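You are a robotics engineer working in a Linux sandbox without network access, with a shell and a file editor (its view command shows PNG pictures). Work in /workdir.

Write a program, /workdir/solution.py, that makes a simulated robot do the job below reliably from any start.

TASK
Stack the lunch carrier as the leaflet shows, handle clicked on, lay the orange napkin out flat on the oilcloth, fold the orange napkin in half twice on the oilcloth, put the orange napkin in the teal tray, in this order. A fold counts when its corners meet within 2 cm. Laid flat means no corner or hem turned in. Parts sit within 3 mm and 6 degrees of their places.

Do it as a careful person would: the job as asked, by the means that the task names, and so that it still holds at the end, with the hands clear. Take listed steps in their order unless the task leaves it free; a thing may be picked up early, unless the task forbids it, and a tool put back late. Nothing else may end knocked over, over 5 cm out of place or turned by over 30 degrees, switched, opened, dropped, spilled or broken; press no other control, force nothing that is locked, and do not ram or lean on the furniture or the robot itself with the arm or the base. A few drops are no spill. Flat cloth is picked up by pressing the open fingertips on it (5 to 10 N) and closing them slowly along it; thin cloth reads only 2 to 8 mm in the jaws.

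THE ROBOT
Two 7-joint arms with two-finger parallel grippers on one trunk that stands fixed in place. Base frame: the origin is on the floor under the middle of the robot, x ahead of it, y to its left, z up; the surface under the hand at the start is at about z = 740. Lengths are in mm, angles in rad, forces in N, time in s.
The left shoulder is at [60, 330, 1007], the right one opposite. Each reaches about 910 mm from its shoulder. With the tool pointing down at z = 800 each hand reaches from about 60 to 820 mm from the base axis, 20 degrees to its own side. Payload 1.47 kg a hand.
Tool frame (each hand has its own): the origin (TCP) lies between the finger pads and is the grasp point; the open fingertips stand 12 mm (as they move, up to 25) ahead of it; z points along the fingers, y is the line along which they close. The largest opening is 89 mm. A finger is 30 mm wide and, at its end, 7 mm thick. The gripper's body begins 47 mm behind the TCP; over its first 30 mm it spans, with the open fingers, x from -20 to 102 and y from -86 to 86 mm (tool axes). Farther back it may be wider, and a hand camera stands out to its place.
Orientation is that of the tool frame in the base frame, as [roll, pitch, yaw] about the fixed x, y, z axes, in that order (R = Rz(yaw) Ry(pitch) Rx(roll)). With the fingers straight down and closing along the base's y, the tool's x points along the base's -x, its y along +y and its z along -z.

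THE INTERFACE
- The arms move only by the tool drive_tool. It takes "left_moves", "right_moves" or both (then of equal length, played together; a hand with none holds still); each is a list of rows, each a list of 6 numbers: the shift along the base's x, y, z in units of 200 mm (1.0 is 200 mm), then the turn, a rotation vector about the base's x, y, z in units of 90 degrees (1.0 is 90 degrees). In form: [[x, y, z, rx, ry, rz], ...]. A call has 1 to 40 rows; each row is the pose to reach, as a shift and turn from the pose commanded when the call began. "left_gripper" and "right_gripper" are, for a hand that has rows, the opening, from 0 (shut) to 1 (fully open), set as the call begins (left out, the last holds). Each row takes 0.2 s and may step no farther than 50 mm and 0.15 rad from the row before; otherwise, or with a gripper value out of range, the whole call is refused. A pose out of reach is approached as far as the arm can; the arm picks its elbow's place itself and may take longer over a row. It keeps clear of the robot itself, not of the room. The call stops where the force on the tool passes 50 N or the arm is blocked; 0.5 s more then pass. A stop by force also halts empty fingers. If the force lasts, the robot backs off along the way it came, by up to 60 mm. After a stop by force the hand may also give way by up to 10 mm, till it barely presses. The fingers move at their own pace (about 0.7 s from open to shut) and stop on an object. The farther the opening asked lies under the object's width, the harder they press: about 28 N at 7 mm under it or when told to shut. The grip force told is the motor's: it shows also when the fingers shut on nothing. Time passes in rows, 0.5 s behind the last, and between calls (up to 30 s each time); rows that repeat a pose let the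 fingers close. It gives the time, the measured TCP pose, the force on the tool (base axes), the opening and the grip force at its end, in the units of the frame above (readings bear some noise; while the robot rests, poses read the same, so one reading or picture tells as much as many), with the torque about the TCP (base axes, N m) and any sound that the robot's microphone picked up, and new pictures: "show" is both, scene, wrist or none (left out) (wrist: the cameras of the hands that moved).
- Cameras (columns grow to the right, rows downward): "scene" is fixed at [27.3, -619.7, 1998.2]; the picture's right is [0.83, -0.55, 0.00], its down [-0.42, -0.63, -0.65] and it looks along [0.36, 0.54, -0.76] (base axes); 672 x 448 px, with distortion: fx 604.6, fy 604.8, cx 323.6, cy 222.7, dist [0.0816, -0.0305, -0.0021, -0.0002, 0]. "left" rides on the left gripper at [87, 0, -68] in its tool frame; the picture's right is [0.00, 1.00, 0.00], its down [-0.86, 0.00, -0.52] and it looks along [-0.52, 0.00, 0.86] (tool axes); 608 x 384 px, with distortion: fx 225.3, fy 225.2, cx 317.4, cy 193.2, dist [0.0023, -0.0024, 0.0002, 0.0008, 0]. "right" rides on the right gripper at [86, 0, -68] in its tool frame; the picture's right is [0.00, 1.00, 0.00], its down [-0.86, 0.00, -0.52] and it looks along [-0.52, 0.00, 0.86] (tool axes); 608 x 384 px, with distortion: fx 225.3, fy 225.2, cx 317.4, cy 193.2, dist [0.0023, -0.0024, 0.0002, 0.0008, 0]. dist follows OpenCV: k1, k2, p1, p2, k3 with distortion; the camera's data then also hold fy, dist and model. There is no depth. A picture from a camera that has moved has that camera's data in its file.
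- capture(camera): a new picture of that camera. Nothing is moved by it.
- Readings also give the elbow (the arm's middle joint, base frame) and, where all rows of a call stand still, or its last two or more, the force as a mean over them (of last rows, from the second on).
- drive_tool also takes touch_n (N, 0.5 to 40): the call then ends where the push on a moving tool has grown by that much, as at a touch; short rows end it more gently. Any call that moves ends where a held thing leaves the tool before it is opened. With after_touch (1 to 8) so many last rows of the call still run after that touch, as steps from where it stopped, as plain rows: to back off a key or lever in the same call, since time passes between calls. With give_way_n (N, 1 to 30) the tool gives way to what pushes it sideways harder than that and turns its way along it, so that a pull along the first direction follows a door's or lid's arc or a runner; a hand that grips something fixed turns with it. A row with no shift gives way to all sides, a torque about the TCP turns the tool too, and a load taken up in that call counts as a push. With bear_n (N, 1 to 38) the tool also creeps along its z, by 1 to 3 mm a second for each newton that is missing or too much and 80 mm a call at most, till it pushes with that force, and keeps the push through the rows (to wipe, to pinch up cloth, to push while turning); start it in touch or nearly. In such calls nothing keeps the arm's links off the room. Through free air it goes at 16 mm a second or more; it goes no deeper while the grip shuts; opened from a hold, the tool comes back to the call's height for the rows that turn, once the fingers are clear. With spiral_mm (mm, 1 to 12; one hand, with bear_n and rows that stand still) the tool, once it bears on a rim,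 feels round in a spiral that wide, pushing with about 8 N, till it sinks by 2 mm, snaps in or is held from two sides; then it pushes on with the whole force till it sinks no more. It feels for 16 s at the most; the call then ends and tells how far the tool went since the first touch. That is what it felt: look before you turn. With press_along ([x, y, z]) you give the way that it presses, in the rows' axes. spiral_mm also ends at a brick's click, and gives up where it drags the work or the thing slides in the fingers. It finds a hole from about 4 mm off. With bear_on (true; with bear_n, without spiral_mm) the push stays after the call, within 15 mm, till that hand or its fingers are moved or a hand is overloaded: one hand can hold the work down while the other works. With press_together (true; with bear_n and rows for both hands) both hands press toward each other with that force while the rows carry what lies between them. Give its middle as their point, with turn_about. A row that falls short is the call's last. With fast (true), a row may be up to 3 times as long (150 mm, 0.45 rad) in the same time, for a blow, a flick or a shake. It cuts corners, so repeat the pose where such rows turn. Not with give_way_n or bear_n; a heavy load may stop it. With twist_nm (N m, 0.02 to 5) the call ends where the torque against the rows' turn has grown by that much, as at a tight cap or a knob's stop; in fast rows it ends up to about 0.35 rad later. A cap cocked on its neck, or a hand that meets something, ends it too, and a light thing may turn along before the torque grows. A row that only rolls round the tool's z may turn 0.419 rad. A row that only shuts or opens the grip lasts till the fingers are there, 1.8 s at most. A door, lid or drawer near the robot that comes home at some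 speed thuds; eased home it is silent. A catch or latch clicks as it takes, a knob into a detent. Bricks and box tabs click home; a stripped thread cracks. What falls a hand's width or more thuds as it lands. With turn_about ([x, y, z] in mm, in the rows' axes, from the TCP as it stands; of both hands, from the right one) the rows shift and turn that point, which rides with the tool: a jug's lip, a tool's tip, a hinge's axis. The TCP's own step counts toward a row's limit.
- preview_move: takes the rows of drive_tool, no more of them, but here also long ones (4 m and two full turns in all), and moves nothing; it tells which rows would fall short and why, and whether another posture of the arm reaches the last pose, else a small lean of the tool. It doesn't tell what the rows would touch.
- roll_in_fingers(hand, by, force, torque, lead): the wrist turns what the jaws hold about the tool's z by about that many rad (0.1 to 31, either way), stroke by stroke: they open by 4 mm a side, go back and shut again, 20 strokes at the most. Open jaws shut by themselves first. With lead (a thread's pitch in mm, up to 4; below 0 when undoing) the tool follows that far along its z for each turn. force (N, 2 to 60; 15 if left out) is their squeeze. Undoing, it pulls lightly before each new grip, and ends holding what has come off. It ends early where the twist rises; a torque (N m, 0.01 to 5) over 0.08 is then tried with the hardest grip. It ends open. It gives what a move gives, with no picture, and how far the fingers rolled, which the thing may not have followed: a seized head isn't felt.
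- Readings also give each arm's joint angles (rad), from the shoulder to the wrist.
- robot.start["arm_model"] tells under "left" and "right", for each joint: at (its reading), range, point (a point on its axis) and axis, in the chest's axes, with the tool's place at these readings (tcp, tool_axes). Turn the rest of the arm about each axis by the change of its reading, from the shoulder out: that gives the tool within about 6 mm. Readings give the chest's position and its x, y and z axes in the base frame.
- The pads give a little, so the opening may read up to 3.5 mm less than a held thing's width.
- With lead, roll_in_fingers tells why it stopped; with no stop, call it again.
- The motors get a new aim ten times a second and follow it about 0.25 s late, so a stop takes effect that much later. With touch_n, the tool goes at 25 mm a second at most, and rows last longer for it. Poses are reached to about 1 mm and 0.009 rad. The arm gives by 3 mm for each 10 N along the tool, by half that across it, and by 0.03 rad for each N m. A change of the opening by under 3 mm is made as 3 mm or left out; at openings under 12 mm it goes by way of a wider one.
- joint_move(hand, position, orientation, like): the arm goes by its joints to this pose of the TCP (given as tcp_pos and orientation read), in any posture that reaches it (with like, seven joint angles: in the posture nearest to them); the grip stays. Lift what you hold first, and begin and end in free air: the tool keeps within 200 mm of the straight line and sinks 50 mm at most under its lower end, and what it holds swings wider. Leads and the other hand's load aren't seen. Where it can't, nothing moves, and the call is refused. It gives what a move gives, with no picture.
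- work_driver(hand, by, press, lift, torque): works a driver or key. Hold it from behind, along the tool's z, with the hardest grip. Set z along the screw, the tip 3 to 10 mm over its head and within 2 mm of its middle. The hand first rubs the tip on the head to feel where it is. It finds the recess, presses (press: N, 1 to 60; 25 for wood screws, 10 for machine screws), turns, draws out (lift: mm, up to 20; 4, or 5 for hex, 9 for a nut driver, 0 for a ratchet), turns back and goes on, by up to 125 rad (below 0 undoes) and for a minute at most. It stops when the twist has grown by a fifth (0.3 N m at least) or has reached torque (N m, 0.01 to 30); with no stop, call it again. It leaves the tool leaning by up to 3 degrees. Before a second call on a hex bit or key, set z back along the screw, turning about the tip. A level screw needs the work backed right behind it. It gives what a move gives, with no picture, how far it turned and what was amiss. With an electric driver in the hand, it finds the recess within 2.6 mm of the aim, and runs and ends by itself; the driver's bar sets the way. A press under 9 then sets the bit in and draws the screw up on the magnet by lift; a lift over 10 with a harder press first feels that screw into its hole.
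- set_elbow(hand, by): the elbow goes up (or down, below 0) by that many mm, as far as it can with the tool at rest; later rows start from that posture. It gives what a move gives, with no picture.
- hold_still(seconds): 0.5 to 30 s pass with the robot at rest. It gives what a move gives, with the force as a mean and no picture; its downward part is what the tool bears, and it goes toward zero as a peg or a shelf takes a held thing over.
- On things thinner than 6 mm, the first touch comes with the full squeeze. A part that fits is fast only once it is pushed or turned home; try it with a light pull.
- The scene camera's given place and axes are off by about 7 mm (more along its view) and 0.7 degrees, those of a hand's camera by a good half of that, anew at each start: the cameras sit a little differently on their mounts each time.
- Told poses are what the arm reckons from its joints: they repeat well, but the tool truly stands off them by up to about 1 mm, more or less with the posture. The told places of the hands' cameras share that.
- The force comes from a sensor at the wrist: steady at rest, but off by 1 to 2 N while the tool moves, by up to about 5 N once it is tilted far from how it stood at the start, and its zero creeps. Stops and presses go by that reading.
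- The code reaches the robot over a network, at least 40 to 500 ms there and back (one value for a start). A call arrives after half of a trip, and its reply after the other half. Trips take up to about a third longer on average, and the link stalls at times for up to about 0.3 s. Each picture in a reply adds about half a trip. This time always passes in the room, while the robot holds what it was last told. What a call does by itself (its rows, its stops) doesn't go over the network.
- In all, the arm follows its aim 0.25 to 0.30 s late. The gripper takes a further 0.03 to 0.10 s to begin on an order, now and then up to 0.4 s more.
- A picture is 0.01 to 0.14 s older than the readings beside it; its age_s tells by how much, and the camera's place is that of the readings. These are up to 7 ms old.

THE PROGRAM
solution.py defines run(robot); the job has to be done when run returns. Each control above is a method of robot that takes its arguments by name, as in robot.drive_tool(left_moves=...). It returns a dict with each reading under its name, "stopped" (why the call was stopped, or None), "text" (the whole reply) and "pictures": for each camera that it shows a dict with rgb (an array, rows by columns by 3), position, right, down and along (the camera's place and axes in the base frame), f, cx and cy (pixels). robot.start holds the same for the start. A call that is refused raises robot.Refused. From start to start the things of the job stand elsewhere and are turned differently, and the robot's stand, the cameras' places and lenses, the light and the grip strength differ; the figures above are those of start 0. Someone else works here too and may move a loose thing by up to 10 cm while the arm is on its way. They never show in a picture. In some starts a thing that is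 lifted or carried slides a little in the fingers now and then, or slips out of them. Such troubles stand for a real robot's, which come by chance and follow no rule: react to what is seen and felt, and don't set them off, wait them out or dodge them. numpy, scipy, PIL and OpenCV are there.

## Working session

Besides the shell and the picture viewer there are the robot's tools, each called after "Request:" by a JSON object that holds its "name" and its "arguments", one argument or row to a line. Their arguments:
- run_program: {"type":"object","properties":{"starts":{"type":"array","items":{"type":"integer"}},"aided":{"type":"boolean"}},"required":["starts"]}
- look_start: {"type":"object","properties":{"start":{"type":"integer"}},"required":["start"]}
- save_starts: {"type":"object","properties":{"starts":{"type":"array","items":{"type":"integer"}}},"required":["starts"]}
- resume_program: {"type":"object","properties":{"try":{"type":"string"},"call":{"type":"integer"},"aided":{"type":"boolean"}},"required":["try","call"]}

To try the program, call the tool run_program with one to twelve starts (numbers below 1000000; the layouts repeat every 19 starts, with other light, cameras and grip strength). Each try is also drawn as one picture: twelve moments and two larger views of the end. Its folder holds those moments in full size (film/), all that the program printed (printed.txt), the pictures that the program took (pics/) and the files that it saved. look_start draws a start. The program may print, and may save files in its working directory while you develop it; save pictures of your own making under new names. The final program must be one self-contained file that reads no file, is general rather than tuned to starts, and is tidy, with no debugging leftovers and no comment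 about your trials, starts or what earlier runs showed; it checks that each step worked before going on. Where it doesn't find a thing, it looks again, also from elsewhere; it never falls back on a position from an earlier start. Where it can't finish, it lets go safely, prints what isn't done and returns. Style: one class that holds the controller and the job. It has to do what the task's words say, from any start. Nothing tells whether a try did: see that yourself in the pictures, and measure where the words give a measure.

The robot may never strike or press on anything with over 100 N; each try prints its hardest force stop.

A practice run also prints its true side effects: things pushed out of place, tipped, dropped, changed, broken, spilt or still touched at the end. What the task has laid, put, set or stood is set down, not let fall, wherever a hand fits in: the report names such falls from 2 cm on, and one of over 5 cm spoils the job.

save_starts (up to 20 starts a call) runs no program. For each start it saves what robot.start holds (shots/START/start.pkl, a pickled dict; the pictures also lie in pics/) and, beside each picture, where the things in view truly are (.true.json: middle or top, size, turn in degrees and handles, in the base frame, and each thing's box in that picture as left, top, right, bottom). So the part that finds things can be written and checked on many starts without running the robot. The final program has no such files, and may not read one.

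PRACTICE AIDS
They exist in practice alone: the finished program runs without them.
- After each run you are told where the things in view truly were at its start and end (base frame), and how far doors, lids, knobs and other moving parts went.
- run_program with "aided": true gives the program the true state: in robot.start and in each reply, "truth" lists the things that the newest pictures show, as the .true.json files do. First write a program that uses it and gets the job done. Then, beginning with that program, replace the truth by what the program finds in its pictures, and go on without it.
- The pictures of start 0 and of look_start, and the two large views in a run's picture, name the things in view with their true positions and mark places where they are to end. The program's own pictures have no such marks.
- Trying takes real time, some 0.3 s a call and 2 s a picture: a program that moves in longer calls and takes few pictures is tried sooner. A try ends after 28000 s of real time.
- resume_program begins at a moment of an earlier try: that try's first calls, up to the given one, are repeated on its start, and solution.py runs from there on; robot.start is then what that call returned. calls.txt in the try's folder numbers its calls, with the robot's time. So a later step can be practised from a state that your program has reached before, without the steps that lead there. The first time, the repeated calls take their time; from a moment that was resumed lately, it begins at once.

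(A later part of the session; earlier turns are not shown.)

View /workdir/tmp/a.png

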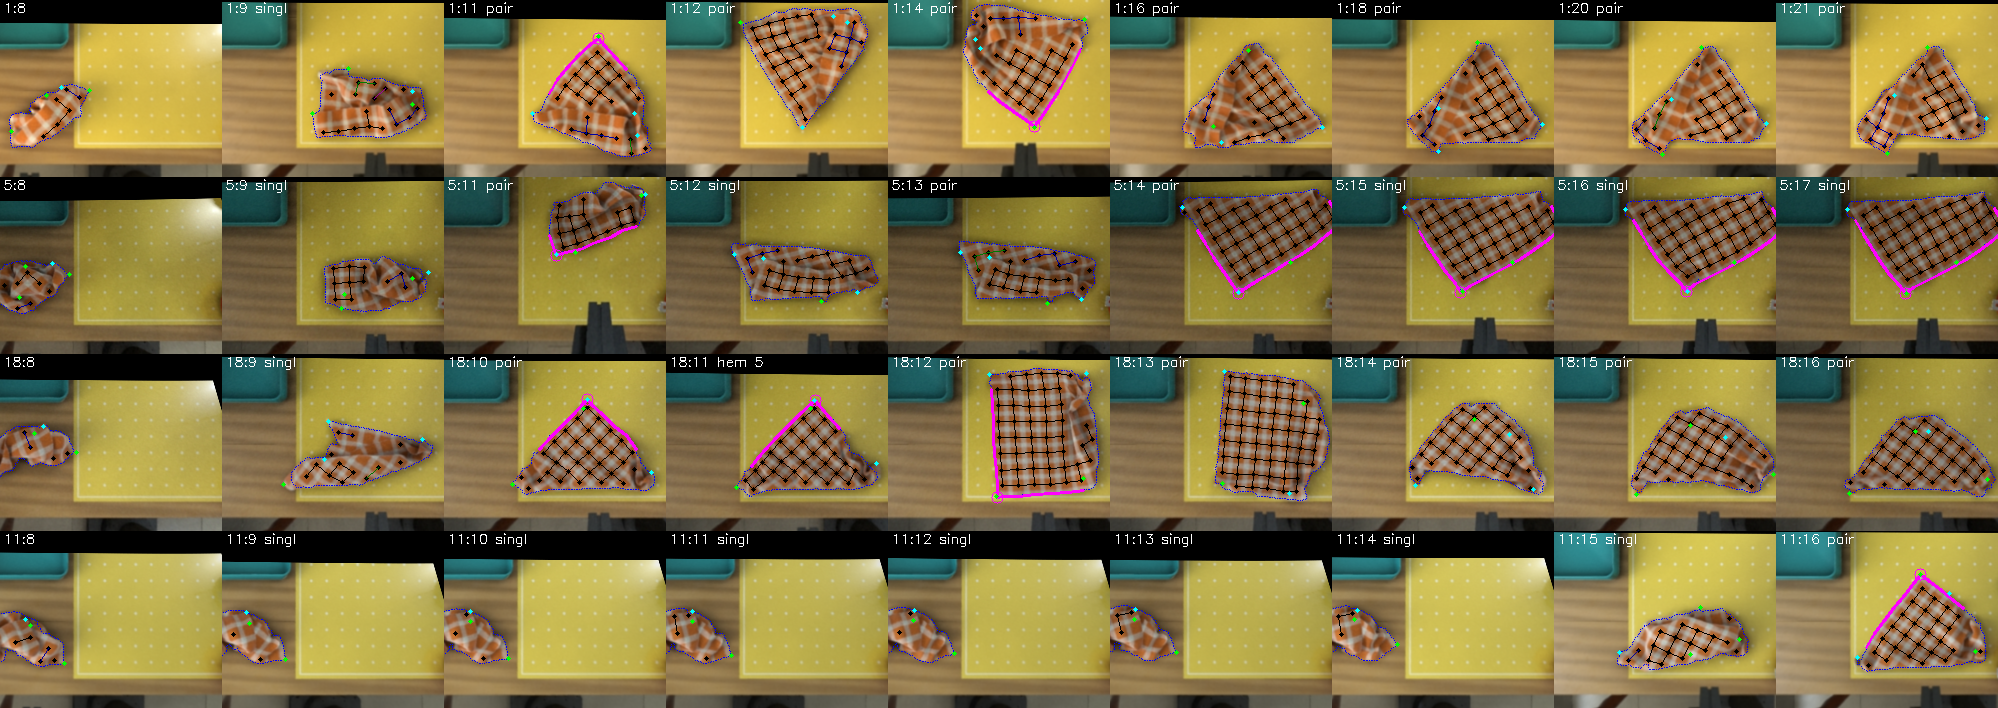

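```bash
cd /workdir; ls; wc -l src/*.py; cat src/00_head.py src/10_motion.py
```

```text
bak
build.py
cal0.py
cal1.py
cal2.py
core.py
dev.py
e1.py
exp.py
exp_base.py
geo.py
job.py
lg
lib0.py
meas.py
off.py
pics
runs
shots
solution.py
src
start0
sub.py
t1.py
t2.py
t3.py
tl.py
tmp
  250 src/00_head.py
  177 src/10_motion.py
  212 src/20_camera.py
   66 src/30_edges.py
  195 src/40_parts.py
  322 src/50_carrier.py
  127 src/60_cloth.py
  123 src/70_handling.py
  132 src/80_napkin.py
   24 src/90_run.py
 1628 total
"""Stack the lunch carrier, then spread the napkin, fold it twice and lay it in the tray.

Lengths are in mm and angles in degrees unless a name says otherwise. A pose is a pair
(position, rotation matrix) in the base frame.
"""
from functools import lru_cache
from itertools import combinations, product
from types import SimpleNamespace

import cv2
import numpy as np
from scipy import ndimage
from scipy.optimize import least_squares
from scipy.spatial.transform import Rotation

LEFT, RIGHT = "left", "right"
OTHER = {LEFT: RIGHT, RIGHT: LEFT}
X, Y, UP = np.eye(3)
TABLE, TABLE_EDGE = 740.0, 300.0

# The robot.
SHOULDER = {LEFT: np.array([60.0, 330.0, 1007.0]), RIGHT: np.array([60.0, -330.0, 1007.0])}
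ARM_LENGTH, WRIST_OFFSET, TOOL_LENGTH = 648.0, 76.0, 247.0
FULL_GAP, FINGER_HALF_WIDTH = 89.0, 14.0
DOWN = np.diag([-1.0, 1.0, -1.0])
CAMERA_PLACE = np.array([86.5, 0.0, -68.0])
CAMERA_ALONG = np.array([-0.518, 0.0, 0.855])
SAFE_HEIGHT = 1005.0

# The things of the job.
OILCLOTH_HALF = np.array([200.0, 190.0])
DOT_PITCH = np.array([40.0, 38.0])
POT_RADIUS, POT_HEIGHT, RIM_RADIUS = 55.5, 54.0, 53.3
ROD_OFFSET, ROD_HEIGHT = 68.0, 191.0
SOCKET_OFFSET, SOCKET_HEIGHT = 80.0, 45.0
TIER, HANDLE_FOOT, SPOON_FOOT = 48.0, 177.0, 4.0
# The napkin's plaid: squares to a side, their size and pitch, and how far the outer ones lie from a hem.
SQUARES, SQUARE, PLAID_PITCH, HEM_MARGINS = 8, 27.0, 38.0, np.array([14.5, 24.0])
CARRIER, RED, YELLOW, LID, HANDLE, SPOON = "carrier", "red pot", "yellow pot", "lid", "handle", "spoon"

# How the inside of an edge differs from its outside.
ANY, DARK, REDDISH, GREEN = range(4)


def vec(*values):
    return np.array(values, float)


def norm(v):
    return np.linalg.norm(v, axis=-1)


def unit(v):
    v = np.asarray(v, float)
    return v / np.maximum(norm(v), 1e-9)[..., None]


def at_height(point, z):
    return vec(point[0], point[1], z)


def heading(v):
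    return np.degrees(np.arctan2(v[1], v[0]))


def toward(angle):
    return vec(np.cos(np.radians(angle)), np.sin(np.radians(angle)), 0.0)


def wrap(value, period=360.0):
    return (value + period / 2) % period - period / 2


def turn(axis, angle):
    return Rotation.from_rotvec(unit(axis) * np.radians(angle)).as_matrix()


def facing(yaw, pitch=0.0):
    """Tool pointing down, its camera looking toward yaw; pitch tips the fingers to the camera's side."""
    return turn(UP, yaw) @ turn(Y, pitch) @ DOWN


def axes(z, x):
    """Rotation with the given z axis and an x axis as near to x as it can be."""
    y = unit(np.cross(z, x))
    return np.column_stack([np.cross(y, unit(z)), y, unit(z)])


def apply(pose, points):
    return np.asarray(points, float) @ pose[1].T + pose[0]


def chain(a, b):
    return apply(a, b[0]), a[1] @ b[1]


def inverse(pose):
    return -pose[1].T @ pose[0], pose[1].T


def shifted(pose, by):
    return pose[0] + by, pose[1]


def nudged(pose, change):
    """The pose after a shift (first three values) and a turn in rad (last three) along its own axes."""
    return chain(pose, (change[:3], Rotation.from_rotvec(change[3:]).as_matrix()))


def angle_between(a, b):
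    return np.degrees(Rotation.from_matrix(a @ b.T).magnitude())


def box_corners(xs, ys, zs):
    return np.array([(x, y, z) for x in xs for y in ys for z in zs], float)


def grid(xs, ys, z):
    return np.stack(np.broadcast_arrays(np.asarray(xs, float)[:, None], np.asarray(ys, float)[None, :], z), -1)


def edge_rows(points, tangents, tube=0.0, section=(0, 0), contrast=ANY, end=(0, 0, 0)):
    """Samples of an edge; seen from above, its outside lies to the right of the tangent.

    The edge may be the outline of a bar with a rounding radius (tube) and a half width and height (section).
    The edge across a bar's end gives the way that the end faces.
    """
    tangents = tangents + 0 * points
    up = np.where(abs(tangents[:, 2:]) > 0.9, Y, UP)
    return np.column_stack([points, tangents, section[0] * np.cross(tangents, up), section[1] * up,
                            np.tile([*end, tube, contrast], (len(points), 1))])


def ring(radius, count):
    return radius * np.array([toward(angle) for angle in np.arange(count) * 360 / count])


def circle_edge(centre, radius, count, sense=1, **profile):
    return edge_rows(centre + ring(radius, count), np.cross(UP, ring(sense, count)), **profile)


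def line_edge(start, stop, count, **profile):
    return edge_rows(np.linspace(start, stop, 2 * count + 1)[1::2], unit(np.subtract(stop, start)), **profile)


def both_sides(start, stop, count, **profile):
    return np.vstack([line_edge(start, stop, count, **profile), line_edge(stop, start, count, **profile)])


def shape(*edges, body_height=-np.inf):
    """The edges of a part in its own frame; a pot-wide body of this height may hide some."""
    return SimpleNamespace(edges=np.vstack(edges), body_height=body_height)


def rim_edges(foot):
    return np.vstack([circle_edge((foot + 52.8) * UP, RIM_RADIUS, 48, sense, section=(1.45, 1.1), contrast=DARK)
                      for sense in (1, -1)])


def ear_edges(z):
    """The two flat ears that take the rods, along x."""
    corners = vec((59, -11, 0), (79, -11, 0), (79, 11, 0), (59, 11, 0))
    return np.vstack([line_edge(side * a + z * UP, side * b + z * UP, 8)
                      for side in (1, -1) for a, b in zip(corners, corners[1:])])


def rod_edges(z):
    """The topmost ears, at a height, and the rods above them."""
    rods = [both_sides((x, 0, z + 12), (x, 0, ROD_HEIGHT - 12), int((ROD_HEIGHT - z) / 10), tube=3)
            for x in (ROD_OFFSET, -ROD_OFFSET)]
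    return np.vstack(rods + [ear_edges(z)])


def knob_edges(foot):
    return circle_edge((foot + 26) * UP, 8.8, 12, tube=2, contrast=DARK)


def disc_edges(foot):
    return circle_edge((foot + 7.6) * UP, 55.2, 48, tube=1)


def bar_edges(foot):
    """The handle's bar, along x; the caps under it end at its foot."""
    middle, profile = (foot + 22) * UP, dict(tube=4.5, contrast=REDDISH)
    ends = [line_edge(middle + 72.5 * x - 4 * along, middle + 72.5 * x + 4 * along, 8, section=(0, 3.3), end=x, **profile)
            for x in (X, -X) for along in (Y, UP)]
    return np.vstack(ends + [both_sides(middle - 72 * X, middle + 72 * X, 24, section=(4.2, 3.3), **profile)])


def grip_edges():
    """The spoon's green grip, which rises along z from its end."""
    ends = [line_edge(4 * UP - 2 * along, 4 * UP + 2 * along, 5, tube=4, contrast=GREEN, end=-UP) for along in (X, Y)]
    return np.vstack(ends + [both_sides(6 * UP, 82 * UP, 20, tube=6, contrast=GREEN)])


def bowl_edges():
    """The rim of the spoon's bowl, which is wide along x and hollow toward -y."""
    flat = vec((16, 0, 0), (0, 0, 24), (0, 0, 0))
    return edge_rows(ring(1, 24) @ flat + (0, -1, 128), unit(np.cross(UP, ring(1, 24)) @ flat))


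RIM = shape(rim_edges(0))
EARS = shape(ear_edges(45.6), body_height=POT_HEIGHT)
POT = shape(RIM.edges, EARS.edges, *[circle_edge(vec(x, 0, 45.6), 4, 8) for x in (ROD_OFFSET, -ROD_OFFSET)],
            body_height=POT_HEIGHT)
DISC, KNOB = shape(disc_edges(0)), shape(knob_edges(0))
SOCKET = shape(circle_edge(vec(0, SOCKET_OFFSET, SOCKET_HEIGHT), 7.5, 16, contrast=DARK))
BAR, GRIP = shape(bar_edges(0)), shape(grip_edges())
SHAPES = {RED: POT, YELLOW: POT, LID: shape(DISC.edges, KNOB.edges), HANDLE: BAR,
          SPOON: shape(GRIP.edges, bowl_edges())}

# Convex pieces that cover what a held part hides from the camera.
POT_BULK = [np.vstack([ring(POT_RADIUS, 24) + z * UP for z in (0, POT_HEIGHT)]),
            box_corners((-79, 79), (-11, 11), (43, 46))]
BULK = {RED: POT_BULK, YELLOW: POT_BULK, LID: [SHAPES[LID].edges[:, :3]],
        HANDLE: [box_corners((-77, 77), (-9, 9), (0, 30))],
        SPOON: [box_corners((-6, 6), (-6, 6), (0, 104)), box_corners((-16, 16), (-6, 8), (104, 152))]}

# How far a part may be off along and about its own axes when its pose is fitted.
ON_TABLE = (20, 20, 0.3, 0.02, 0.02, 10)
IN_PINCH = (3, 3, 3, 4, 4, 3)

POT_GAP, PINCH_GAP = 24.0, 40.0
TRAY_HALF, TRAY_HEIGHT, TRAY_FLOOR = 110.0, 30.0, 4.0
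# Shares of the way along and of the height, as hanging cloth is laid down.
LAY_PATH = ((0.2, 0.95), (0.45, 0.72), (0.72, 0.38), (0.92, 0.1), (1.0, 0.0))
SPOON_WATCH = vec(450, -10, 1010), facing(270, 90)
CALIBRATION_VIEWS = {
    LEFT: [(60, -70, 200, 20), (-90, -30, 280, 10), (0, 110, 110, 20), (0, 0, 250, 10), (-40, 40, 160, 20)],
    RIGHT: [(20, -130, 170, 20), (-150, 20, 110, 15), (-130, -130, 260, 20), (-60, -90, 150, 0), (-60, -90, 230, 20)]}
SEARCH_VIEWS = [(570, -100, 180), (440, -20, 110), (650, -150, 200), (430, -150, 180), (560, 80, 150), (450, 150, 220)]


class LunchJob:
    """The two-arm controller and the job it does."""

    def __init__(self, robot):
        self.robot = robot
        self.state = dict(robot.start)
        self.mount = {LEFT: np.zeros(6), RIGHT: np.zeros(6)}
        self.oilcloth = None
        self.sound = ""
        self.aim = {}
        self.parts = {}
        self.stack = [CARRIER]
        self.held = {LEFT: None, RIGHT: None}
        self.clicked = False
        self.napkin = None
        self.tray = None

    # ---------------------------------------------------------------- moving the arms

    def pose(self, hand):
        return (vec(*self.state[hand + "_tcp_pos"]),
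                Rotation.from_euler("xyz", self.state[hand + "_orientation"]).as_matrix())

    def gap(self, hand):
        return self.state[hand + "_finger_gap"]

    def force(self, hand):
        return vec(*self.state[hand + "_ft_force"])

    @staticmethod
    def tip_length(gap):
        """How far the fingertips stand ahead of the TCP at this opening."""
        return np.sqrt(55.0 ** 2 - (gap / 2 - 9) ** 2) - 30

    @staticmethod
    def lean_and_twist(rotation):
        """Split a tool rotation into a lean from straight down (rotation vector) and a twist, in rad."""
        axis = np.cross(-UP, rotation[:, 2])
        lean = unit(axis) * np.arctan2(norm(axis), -rotation[2, 2])
        rest = Rotation.from_rotvec(-lean).as_matrix() @ rotation @ DOWN
        return lean, np.arctan2(rest[1, 0], rest[0, 0])

    @staticmethod
    def wrist(hand, pose):
        """Where the forearm ends when the tool has this pose."""
        along = pose[1][:, 2]
        flange = pose[0] - TOOL_LENGTH * along
        back = SHOULDER[hand] - flange
        return flange + WRIST_OFFSET * unit(back - (back @ along) * along)

    def spare_reach(self, hand, pose):
        return ARM_LENGTH - norm(self.wrist(hand, pose) - SHOULDER[hand])

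    def spare_twist(self, hand, pose):
        """Roughly how many degrees the last joint stays from its stops at this pose."""
        twist = np.degrees(self.lean_and_twist(pose[1])[1])
        return abs(wrap(twist - heading(pose[0] - SHOULDER[hand])))

    def tracks(self, goals, step, other_way=False):
        """Cut the hands' lists of poses into rows, turning each wrist the way that its last joint should allow."""
        legs = {}
        for hand, poses in goals.items():
            position, rotation = self.pose(hand)
            lean, twist = self.lean_and_twist(rotation)
            last_joint = self.state[hand + "_joint angles"][6] * (1 if hand == RIGHT else -1)
            middle = twist + last_joint - np.radians(heading(position - SHOULDER[hand]))
            legs[hand] = [np.r_[position, lean, twist]]
            for position, rotation in poses:
                lean, new = self.lean_and_twist(rotation)
                near = twist + wrap(new - twist, 2 * np.pi)
                centre = middle + np.radians(heading(position - SHOULDER[hand]))
                if abs(near - twist) > 0.3:
                    near = centre + wrap(new - centre, 2 * np.pi)
                    near -= other_way * 2 * np.pi * np.sign(near - twist)
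                twist = near
                legs[hand].append(np.r_[position, lean, twist])
        rows = {hand: [] for hand in goals}
        for k in range(len(next(iter(goals.values())))):
            changes = {hand: leg[k + 1] - leg[k] for hand, leg in legs.items()}
            count = 1 + int(max(max(norm(d[:3]) / step, (norm(d[3:6]) + abs(d[6])) / max(0.13, step / 350))
                                for d in changes.values()))
            for hand, change in changes.items():
                for q in legs[hand][k] + np.arange(1, count + 1)[:, None] / count * change:
                    rotation = Rotation.from_rotvec(q[3:6]) * Rotation.from_rotvec(q[6] * UP)
                    rows[hand].append((q[:3], rotation.as_matrix() @ DOWN))
        return rows

    def commanded(self, hand):
        """The pose that the next rows will count from."""
        return self.aim[hand] if hand in self.aim and self.error(hand, self.aim[hand]) < 3 else self.pose(hand)

    def drive(self, **arguments):
        reply = self.robot.drive_tool(**arguments)
        self.state.update(reply)
        self.sound = str(reply.get("heard", ""))
        if reply["stopped"] or "bear_n" in arguments:
            self.aim.clear()
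        return reply["stopped"]

    @staticmethod
    def as_rows(origin, track):
        return np.array([np.r_[(p - origin[0]) / 200, Rotation.from_matrix(r @ origin[1].T).as_rotvec() / (np.pi / 2)]
                         for p, r in track])

    def can_follow(self, hand, poses, other_way=False):
        """Ask the robot whether an arm could follow these poses."""
        track = self.tracks({hand: poses}, 45, other_way)[hand]
        rows = self.as_rows(self.commanded(hand), track[::-(len(track) // 40 + 1)][::-1])
        try:
            return "every row is in reach" in self.robot.preview_move(**{hand + "_moves": rows.tolist()})["text"]
        except self.robot.Refused:
            return False

    def move_both(self, goals, gaps=None, step=45.0, rest=0, other_way=False, **options):
        """Lead the hands through their poses together; returns why the motion stopped early, or None."""
        tracks = {hand: rows + rows[-1:] * rest for hand, rows in self.tracks(goals, step, other_way).items()}
        origin = {hand: self.commanded(hand) for hand in goals}
        arguments = {hand + "_gripper": float(np.clip(gap / FULL_GAP, 0, 1)) for hand, gap in (gaps or {}).items()}
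        while any(tracks.values()):
            rows = {hand: self.as_rows(origin[hand], track[:40]) for hand, track in tracks.items()}
            count = min(int(np.cumprod(norm(r[:, 3:]) < 1.6).sum()) for r in rows.values())
            stopped = self.drive(**{hand + "_moves": r[:count].tolist() for hand, r in rows.items()},
                                 **arguments, **options)
            if stopped:
                return stopped
            origin = {hand: track[count - 1] for hand, track in tracks.items()}
            self.aim.update(origin)
            tracks = {hand: track[count:] for hand, track in tracks.items()}
        return None

    def move(self, hand, *poses, gap=None, **options):
        return self.move_both({hand: poses}, None if gap is None else {hand: gap}, **options)

    def shift(self, hand, by, **options):
        return self.move(hand, shifted(self.pose(hand), by), **options)

    def set_gap(self, hand, gap, rows=1, **options):
        return self.drive(**{hand + "_moves": [[0.0] * 6] * rows, hand + "_gripper": gap / FULL_GAP}, **options)

    def error(self, hand, pose):
        """Distance from a pose, with each degree counted as 2 mm."""
        here = self.pose(hand)
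        return max(norm(here[0] - pose[0]), 2 * angle_between(here[1], pose[1]))

    def settle(self, hand, pose, tolerance=1.0):
        """Close in on a pose in free air."""
        for _ in range(3):
            if self.error(hand, pose) < tolerance:
                break
            self.move(hand, pose, step=20, rest=1)

    def within_reach(self, hand, pose):
        """The pose, drawn toward the shoulder as far as the arm needs."""
        inward = unit(at_height(SHOULDER[hand] - pose[0], 0))
        for _ in range(60):
            if self.spare_reach(hand, pose) > 6:
                break
            pose = shifted(pose, 4 * inward)
        return pose

    def column(self, hand, pose, height):
        """Poses that rise from a pose to a height, as steeply as the arm's reach allows."""
        levels = np.linspace(pose[0][2], height, int(max(height - pose[0][2], 0) / 43) + 2)[1:]
        return [self.within_reach(hand, (at_height(pose[0], z), pose[1])) for z in levels if z > pose[0][2] + 1]

    def go(self, hand, *poses, **options):
        """Move through free air; anything that stops the arm is an error."""
        stopped = self.move(hand, *poses, **options)
        if stopped:
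            raise RuntimeError(f"the {hand} arm was stopped: {stopped}")

    def travel(self, hand, pose, height=SAFE_HEIGHT, **options):
        """Go to a pose by way of a height that clears everything on the table."""
        poses = self.column(hand, self.pose(hand), height) + self.column(hand, pose, height)[::-1] + [pose]
        turning = angle_between(pose[1], self.pose(hand)[1]) > 20
        other_way = turning and not self.can_follow(hand, poses) and self.can_follow(hand, poses, True)
        self.go(hand, *poses, rest=2, other_way=other_way, **options)
        if self.error(hand, pose) > 8:
            self.rearrange(hand, pose)

    def rearrange(self, hand, pose):
        """Let the arm take another posture for a pose in free air that it fell short of."""
        if min(pose[0][2], self.pose(hand)[0][2]) < TABLE + 110:
            raise RuntimeError(f"the {hand} arm is too low to take another posture")
        try:
            self.state.update(self.robot.joint_move(
                hand=hand, position=pose[0].tolist(), orientation=Rotation.from_matrix(pose[1]).as_euler("xyz").tolist()))
        except self.robot.Refused as reason:
            raise RuntimeError(f"the {hand} arm can't reach its goal: {reason}") from None

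    def park(self, hand):
        side = np.sign(SHOULDER[hand][1])
        self.travel(hand, (vec(420, 480 * side, SAFE_HEIGHT + 20), facing(180)))
```

```bash
cd /workdir; cat src/60_cloth.py src/70_handling.py
```

```text
    # ---------------------------------------------------------------- seeing the napkin

    def on_oilcloth(self, points, margin=0.0):
        return (abs(apply(inverse(self.oilcloth), points)[..., :2]) < OILCLOTH_HALF - margin).all(-1)

    def cloth_in(self, view, z=TABLE + 2):
        """The napkin in a picture, as a mask over a level, with its outline; None if it isn't there."""
        spots, colours, seen = self.top_view(view, z)
        red, blue, _ = self.tints(colours)
        seen &= spots[..., 0] > TABLE_EDGE - 4
        # This mix of tints is the same on the napkin's orange and on its pale stripes, and lower on the table.
        plaid = 0.39 * np.exp(red) + 0.61 * np.exp(blue)
        wood = seen & (red > 0.08) & (red < 0.36) & (blue > -0.62) & (blue < -0.28)
        plaid -= np.median(plaid[wood]) if wood.any() else 0.9
        orange = ndimage.binary_opening(seen & (plaid > 0.03) & (plaid < 0.2) & (red > 0.45) & (blue < -0.4))
        if orange.sum() < 200:
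            return None
        apart = 2 * ndimage.distance_transform_edt(~orange)
        bare = seen & (apart > 20) & self.on_oilcloth(spots, 2)
        nearest = tuple(ndimage.distance_transform_edt(~bare, return_distances=False, return_indices=True))
        ground = np.minimum(ndimage.median_filter(plaid, 9)[nearest], 0) * self.on_oilcloth(spots, 2)
        mask = seen & (apart < 24) & (plaid < 0.25) & (orange | (plaid > (ground + np.median(plaid[orange])) / 2))
        mask = ndimage.binary_opening(ndimage.binary_fill_holes(ndimage.binary_closing(mask)), np.ones((5, 5)))
        for blob in self.blobs(mask, 1000):
            if 0.2 < orange[blob].mean() < 0.8:
                blob = ndimage.binary_fill_holes(ndimage.binary_dilation(blob, mask=plaid > ground / 2 + 0.04))
                border = max(cv2.findContours(blob.astype(np.uint8), cv2.RETR_EXTERNAL, cv2.CHAIN_APPROX_NONE)[0], key=len)
                hidden = ndimage.binary_dilation(blob, iterations=3) & ~seen & (spots[..., 0] > TABLE_EDGE)
                return SimpleNamespace(spots=spots, mask=blob, red=red, whole=not hidden.any(),
                                       outline=spots[border[:, 0, 1], border[:, 0, 0]])
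        return None

    def cover(self, cloth, points):
        """How much of each of these points the napkin covers, from 0 to 1."""
        return self.pick(cloth.mask.astype(np.float32), (points - cloth.spots[0, 0])[..., 1::-1] / 2)

    @staticmethod
    def bends(cloth, reach=36):
        """For each point of the outline: the angle that the cloth fills there, and the way into it."""
        offsets = grid(*[np.arange(-reach, reach + 1, 2)] * 2, 0)
        disc = (norm(offsets) <= reach) & (norm(offsets) > reach / 3)
        cells = tuple(np.round((cloth.outline - cloth.spots[0, 0]) / 2).astype(int).T[:2])
        sums = [cv2.filter2D(cloth.mask.astype(np.float32), -1, disc * weight, borderType=cv2.BORDER_CONSTANT)[cells]
                for weight in (360 / disc.sum(), *np.moveaxis(offsets, -1, 0))]
        return sums[0], unit(np.column_stack(sums[1:]))

    @staticmethod
    def squares(cloth):
        """The plaid's orange squares that show about whole, as (middle, heading of a side, area)."""
        def blur(values, sigma):
            return ndimage.gaussian_filter(values * cloth.mask, sigma)

        rise = cloth.red - blur(cloth.red, 9) / np.maximum(blur(1.0, 9), 1e-3)
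        along_x, along_y = np.gradient(cloth.red)
        grain = blur((along_x + 1j * along_y) ** 4 / (along_x ** 2 + along_y ** 2 + 1e-4), 4)
        labels, count = ndimage.label(ndimage.binary_opening(cloth.mask & (rise > 0), np.ones((3, 3))))
        found = []
        for label in range(1, count + 1):
            own = labels == label
            points, angle = cloth.spots[own], np.degrees(np.angle(grain[own].sum())) / 4
            sides = np.sqrt(12) * (points @ turn(UP, angle)).std(0)[:2]
            if 14 < sides.min() and sides.max() < 34 and 4 * len(points) > 330:
                found.append((points.mean(0), angle, 4.0 * len(points)))
        return found

    def facets(self, cloth):
        """Stretches of unbroken plaid, the largest first: each maps (column, row) to a square."""
        left, facets = sorted(self.squares(cloth), key=lambda square: abs(square[2] - SQUARE ** 2)), []
        while left:
            facet, queue = {(0, 0): left.pop(0)}, [(0, 0)]
            for i, k in queue:
                middle, angle, _ = facet[i, k]
                for quarter, key in enumerate(((i + 1, k), (i, k + 1), (i - 1, k), (i, k - 1))):
                    for n, (other, own, area) in enumerate(left):
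                        change = wrap(own - angle, 90)
                        along, across = ((other - middle) @ turn(UP, angle + change / 2 + 90 * quarter))[:2]
                        if key not in facet and abs(change) < 20 and 24 < along < 47 and abs(across) < 9:
                            facet[key] = other, angle + change, area
                            queue.append(key)
                            del left[n]
                            break
            facets.append(facet)
        return sorted(facets, key=len, reverse=True)

    def margin(self, cloth, square, quarter):
        """How far a straight edge of the napkin runs from a square's middle on one side; nan if none is near."""
        out, side = turn(UP, square[1] + 90 * quarter).T[:2]
        depths = self.cover(cloth, square[0] + grid(np.arange(0.5, 40), (-8, 0, 8), 0) @ [out, side, UP]).sum(0)
        return depths.mean() if np.ptp(depths) < 6 and 10 < depths.mean() < 30 else np.nan

    def hems(self, cloth):
        """The hems that lie straight on the bare table from a clean corner on.

        Each has that corner, a point of the hem beside each of its squares with the way into the cloth there,
        and its other corner if it gets that far.
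        """
        steps, hems = ((1, 0), (0, 1), (-1, 0), (0, -1)), []
        for facet in self.facets(cloth):
            margins = {key: [self.margin(cloth, square, quarter) for quarter in range(4)] for key, square in facet.items()}

            def beside(key, *quarters):
                return facet[key][0] + sum(margins[key][q] * toward(facet[key][1] + 90 * q) for q in quarters)

            def is_hem(key, quarter):
                return (abs(margins[key][quarter] - HEM_MARGINS) < 3.5).any()

            def run(key, out, along):
                keys = [(key[0] + n * steps[along][0], key[1] + n * steps[along][1]) for n in range(SQUARES)]
                good = [k in facet and abs(margins[k][out] - margins[key][out]) < 4.5 for k in keys]
                return keys[:int(np.cumprod(good).sum())]

            def is_corner(key, a, b):
                return (is_hem(key, a) and is_hem(key, b) and facet[key][2] > 0.72 * SQUARE ** 2
                        and norm(cloth.outline - beside(key, a, b)).min() < 7
                        and min(len(run(key, a, b - 2)), len(run(key, b, a - 2))) > 1)

            for key in facet:
                for out, end in ((a, (a + way) % 4) for a in range(4) for way in (1, -1)):
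                    if is_corner(key, out, end):
                        keys = run(key, out, end - 2)
                        whole = len(keys) == SQUARES and is_corner(keys[-1], out, (end + 2) % 4)
                        hems.append(SimpleNamespace(
                            corner=beside(key, out, end), points=np.array([beside(k, out) for k in keys]),
                            inward=np.array([-toward(facet[k][1] + 90 * out) for k in keys]),
                            end=beside(keys[-1], out, (end + 2) % 4) if whole else None))
        return sorted(hems, key=lambda hem: -len(hem.points) - (hem.end is not None))

    # ---------------------------------------------------------------- handling cloth

    def tips(self, hand):
        return apply(self.pose(hand), self.tip_length(self.gap(hand)) * UP)

    def tips_at(self, point, rotation):
        """The tool pose that has the shut fingertips' middle over a point and their lowest edge at its height."""
        return point + FINGER_HALF_WIDTH * abs(rotation[2, 0]) * UP - self.tip_length(0) * rotation[:, 2], rotation

    def obstacles(self):
        """The posts of the carrier, and of the tray's rim."""
        sides = [box_corners(np.linspace(-1, 1, 16), (-1, 1), [0]) @ turn(UP, angle) for angle in (0, 90)]
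        rim = apply(self.tray, (TRAY_HALF - 3) * np.vstack(sides))
        return np.vstack([self.posts(), [(x, y, 4, TABLE + TRAY_HEIGHT) for x, y, _ in rim]])

    def apart(self, pose, other, gap):
        """Least distance between two grippers."""
        boxes, points = self.hand_model(gap)
        own = apply(chain(inverse(other), pose), points)[:, None]
        return norm(own - np.clip(own, boxes.min(-1), boxes.max(-1))).min()

    def is_clear(self, hand, pose, gap, posts):
        """Whether the gripper and the forearm at a pose stay off the posts."""
        forearm = [pose[0] - TOOL_LENGTH * pose[1][:, 2]] + [
            self.wrist(hand, pose) + k * unit(SHOULDER[hand] - self.wrist(hand, pose)) for k in range(0, 300, 40)]
        return self.room(np.array(forearm), posts) > 50 and self.clearance(pose, gap, posts) > 8

    def stance(self, hand, point, yaw, posts, other=None, pinching=False, least=0):
        """The pose with the fingertips at a point that leans as little as may be; None if there is none.

        It keeps off the posts and the other hand's pose. For pinching, both fingertips are level.
        """
        gap, inward = PINCH_GAP + 6 if pinching else 0, heading(SHOULDER[hand] - point)
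        sides = sorted((yaw, yaw + 180) if pinching else inward + np.arange(0, 360, 30), key=lambda a: abs(wrap(a - inward)))
        for lean in range(least, 41 if pinching else 46, 5):
            for side in sides if lean else sides[:1]:
                pose = self.tips_at(point, turn(toward(side + 90), lean) @ facing(yaw))
                if (self.spare_reach(hand, pose) > 10 and self.spare_twist(hand, pose) > 14
                        and self.wrist(hand, pose)[0] > 190 and self.is_clear(hand, pose, gap, posts)
                        and (not other or min(self.apart(pose, other, gap), self.apart(other, pose, gap)) > 22)):
                    return pose
        return None

    def stances(self, points, yaws, posts, pinching=False):
        """A stance for each hand, leaning as little as may be; None if there are none."""
        options = []
        for least in (0, 10, 20, 30) if RIGHT in points else (0,):
            found = {}
            for hand in sorted(points, reverse=True):
                found[hand] = self.stance(hand, points[hand], yaws[hand], posts, found.get(RIGHT), pinching, least * (hand == RIGHT))
            if all(found.values()):
                options.append(found)
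            if not found.get(RIGHT) or options and found[LEFT] and found[LEFT][1][2, 2] < found[RIGHT][1][2, 2] + 0.01:
                break
        return min(options, key=lambda found: max(pose[1][2, 2] for pose in found.values()), default=None)

    def plan_lay(self, grips, ends, way, drop):
        """Poses to pinch the napkin, hang it up and lay it down toward a direction; None if there are none.

        Grips are each hand's (point, heading along which the fingers close), ends its fingertips' last place, and
        drop is how far the napkin hangs down.
        """
        posts, starts = self.obstacles(), {hand: point for hand, (point, _) in grips.items()}
        first, last = (np.mean(list(points.values()), 0) for points in (starts, ends))
        swing = wrap(heading(ends[LEFT] - last) - heading(starts[LEFT] - first)) if RIGHT in grips else 0
        for sides in product((90, -90), repeat=len(grips)):
            yaws = {hand: grips[hand][1] + side for hand, side in zip(grips, sides)}
            if any(abs(wrap(yaws[hand] + share * swing - heading(starts[hand] + share * (ends[hand] - starts[hand])
                                                                 - SHOULDER[hand]))) < 14
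                   for hand in grips for share in np.linspace(0, 1, 15)):
                continue

            def through(middles, shares, offsets):
                steps = [self.stances({hand: middle + turn(UP, (share - 1) * swing) @ offsets[hand] for hand in grips},
                                      {hand: yaws[hand] + share * swing for hand in grips}, posts)
                         for middle, share in np.broadcast(np.arange(len(middles)), shares) for middle in [middles[middle]]]
                return all(steps) and {hand: [step[hand] for step in steps] for hand in grips}

            pinch, offsets = self.stances(starts, yaws, posts, True), {hand: ends[hand] - last for hand in grips}
            rest = pinch and through([last + 6 * UP], 1, offsets)
            for run in drop + vec(100, 60, 20) * drop / 275 if rest else ():
                hang, shares = last - run * way + (drop + 25) * UP, np.linspace(0, 1, 3 + int(abs(swing) / 30))
                lift = through([at_height(first + share * (hang - first), TABLE + (drop + 25) * min(0.5 + 2 * share, 1))
                                for share in shares], shares, offsets)
                lay = lift and through([last + (share * (run - 20) - run) * way + (drop * height + 16) * UP
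                                        for share, height in LAY_PATH], 1, offsets)
                if lay:
                    return SimpleNamespace(pinch=pinch, lift=lift, lay=lay, rest=rest)
        return None

    def pinch(self, hand, pose):
        """Press the open fingertips on the cloth and close them along it; returns the opening that is left."""
        pose = shifted(pose, FINGER_HALF_WIDTH * np.clip(4 * pose[1][2, 0], -1, 1) * at_height(pose[1][:, 0], 0))
        self.travel(hand, self.within_reach(hand, shifted(pose, 100 * UP)), gap=PINCH_GAP)
        if self.move(hand, shifted(pose, 50 * UP), shifted(pose, 22 * UP), step=25, rest=1) or self.error(hand, shifted(pose, 22 * UP)) > 6:
            raise RuntimeError(f"the {hand} hand can't get down to the napkin")
        self.move(hand, shifted(pose, -8 * UP), touch_n=3, step=10)
        for gap in (PINCH_GAP, 28, 16, 0):
            self.set_gap(hand, gap, 2, bear_n=6, press_along=[0, 0, -1])
        return self.gap(hand)

    def release(self, hands):
        """Open the fingers on the cloth and lift them off."""
        self.move_both({hand: [self.pose(hand)] for hand in hands}, {hand: PINCH_GAP + 4 for hand in hands}, rest=1)
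        self.move_both({hand: [self.within_reach(hand, shifted(self.pose(hand), z * UP)) for z in (30, 120)]
                        for hand in hands})

    def lay(self, plan, layers=(1.5, 30)):
        """Carry out a plan; layers is the range of openings that a good pinch leaves."""
        hands = []
        try:
            for hand in sorted(plan.pinch, reverse=True):
                hands.append(hand)
                if not layers[0] < self.pinch(hand, plan.pinch[hand]) < layers[1]:
                    raise RuntimeError(f"the {hand} hand didn't get a good hold of the napkin")
            for poses, options in ((plan.lift, dict(step=35, rest=8)), (plan.lay, dict(step=145, fast=True, rest=1)),
                                   (plan.rest, dict(step=12, rest=1))):
                if self.move_both(poses, **options) or any(self.error(hand, poses[hand][-1]) > 25 for hand in hands):
                    self.move_both(plan.rest, step=30)
                    raise RuntimeError("the napkin couldn't be laid down as planned")
        finally:
            self.release(hands)
```

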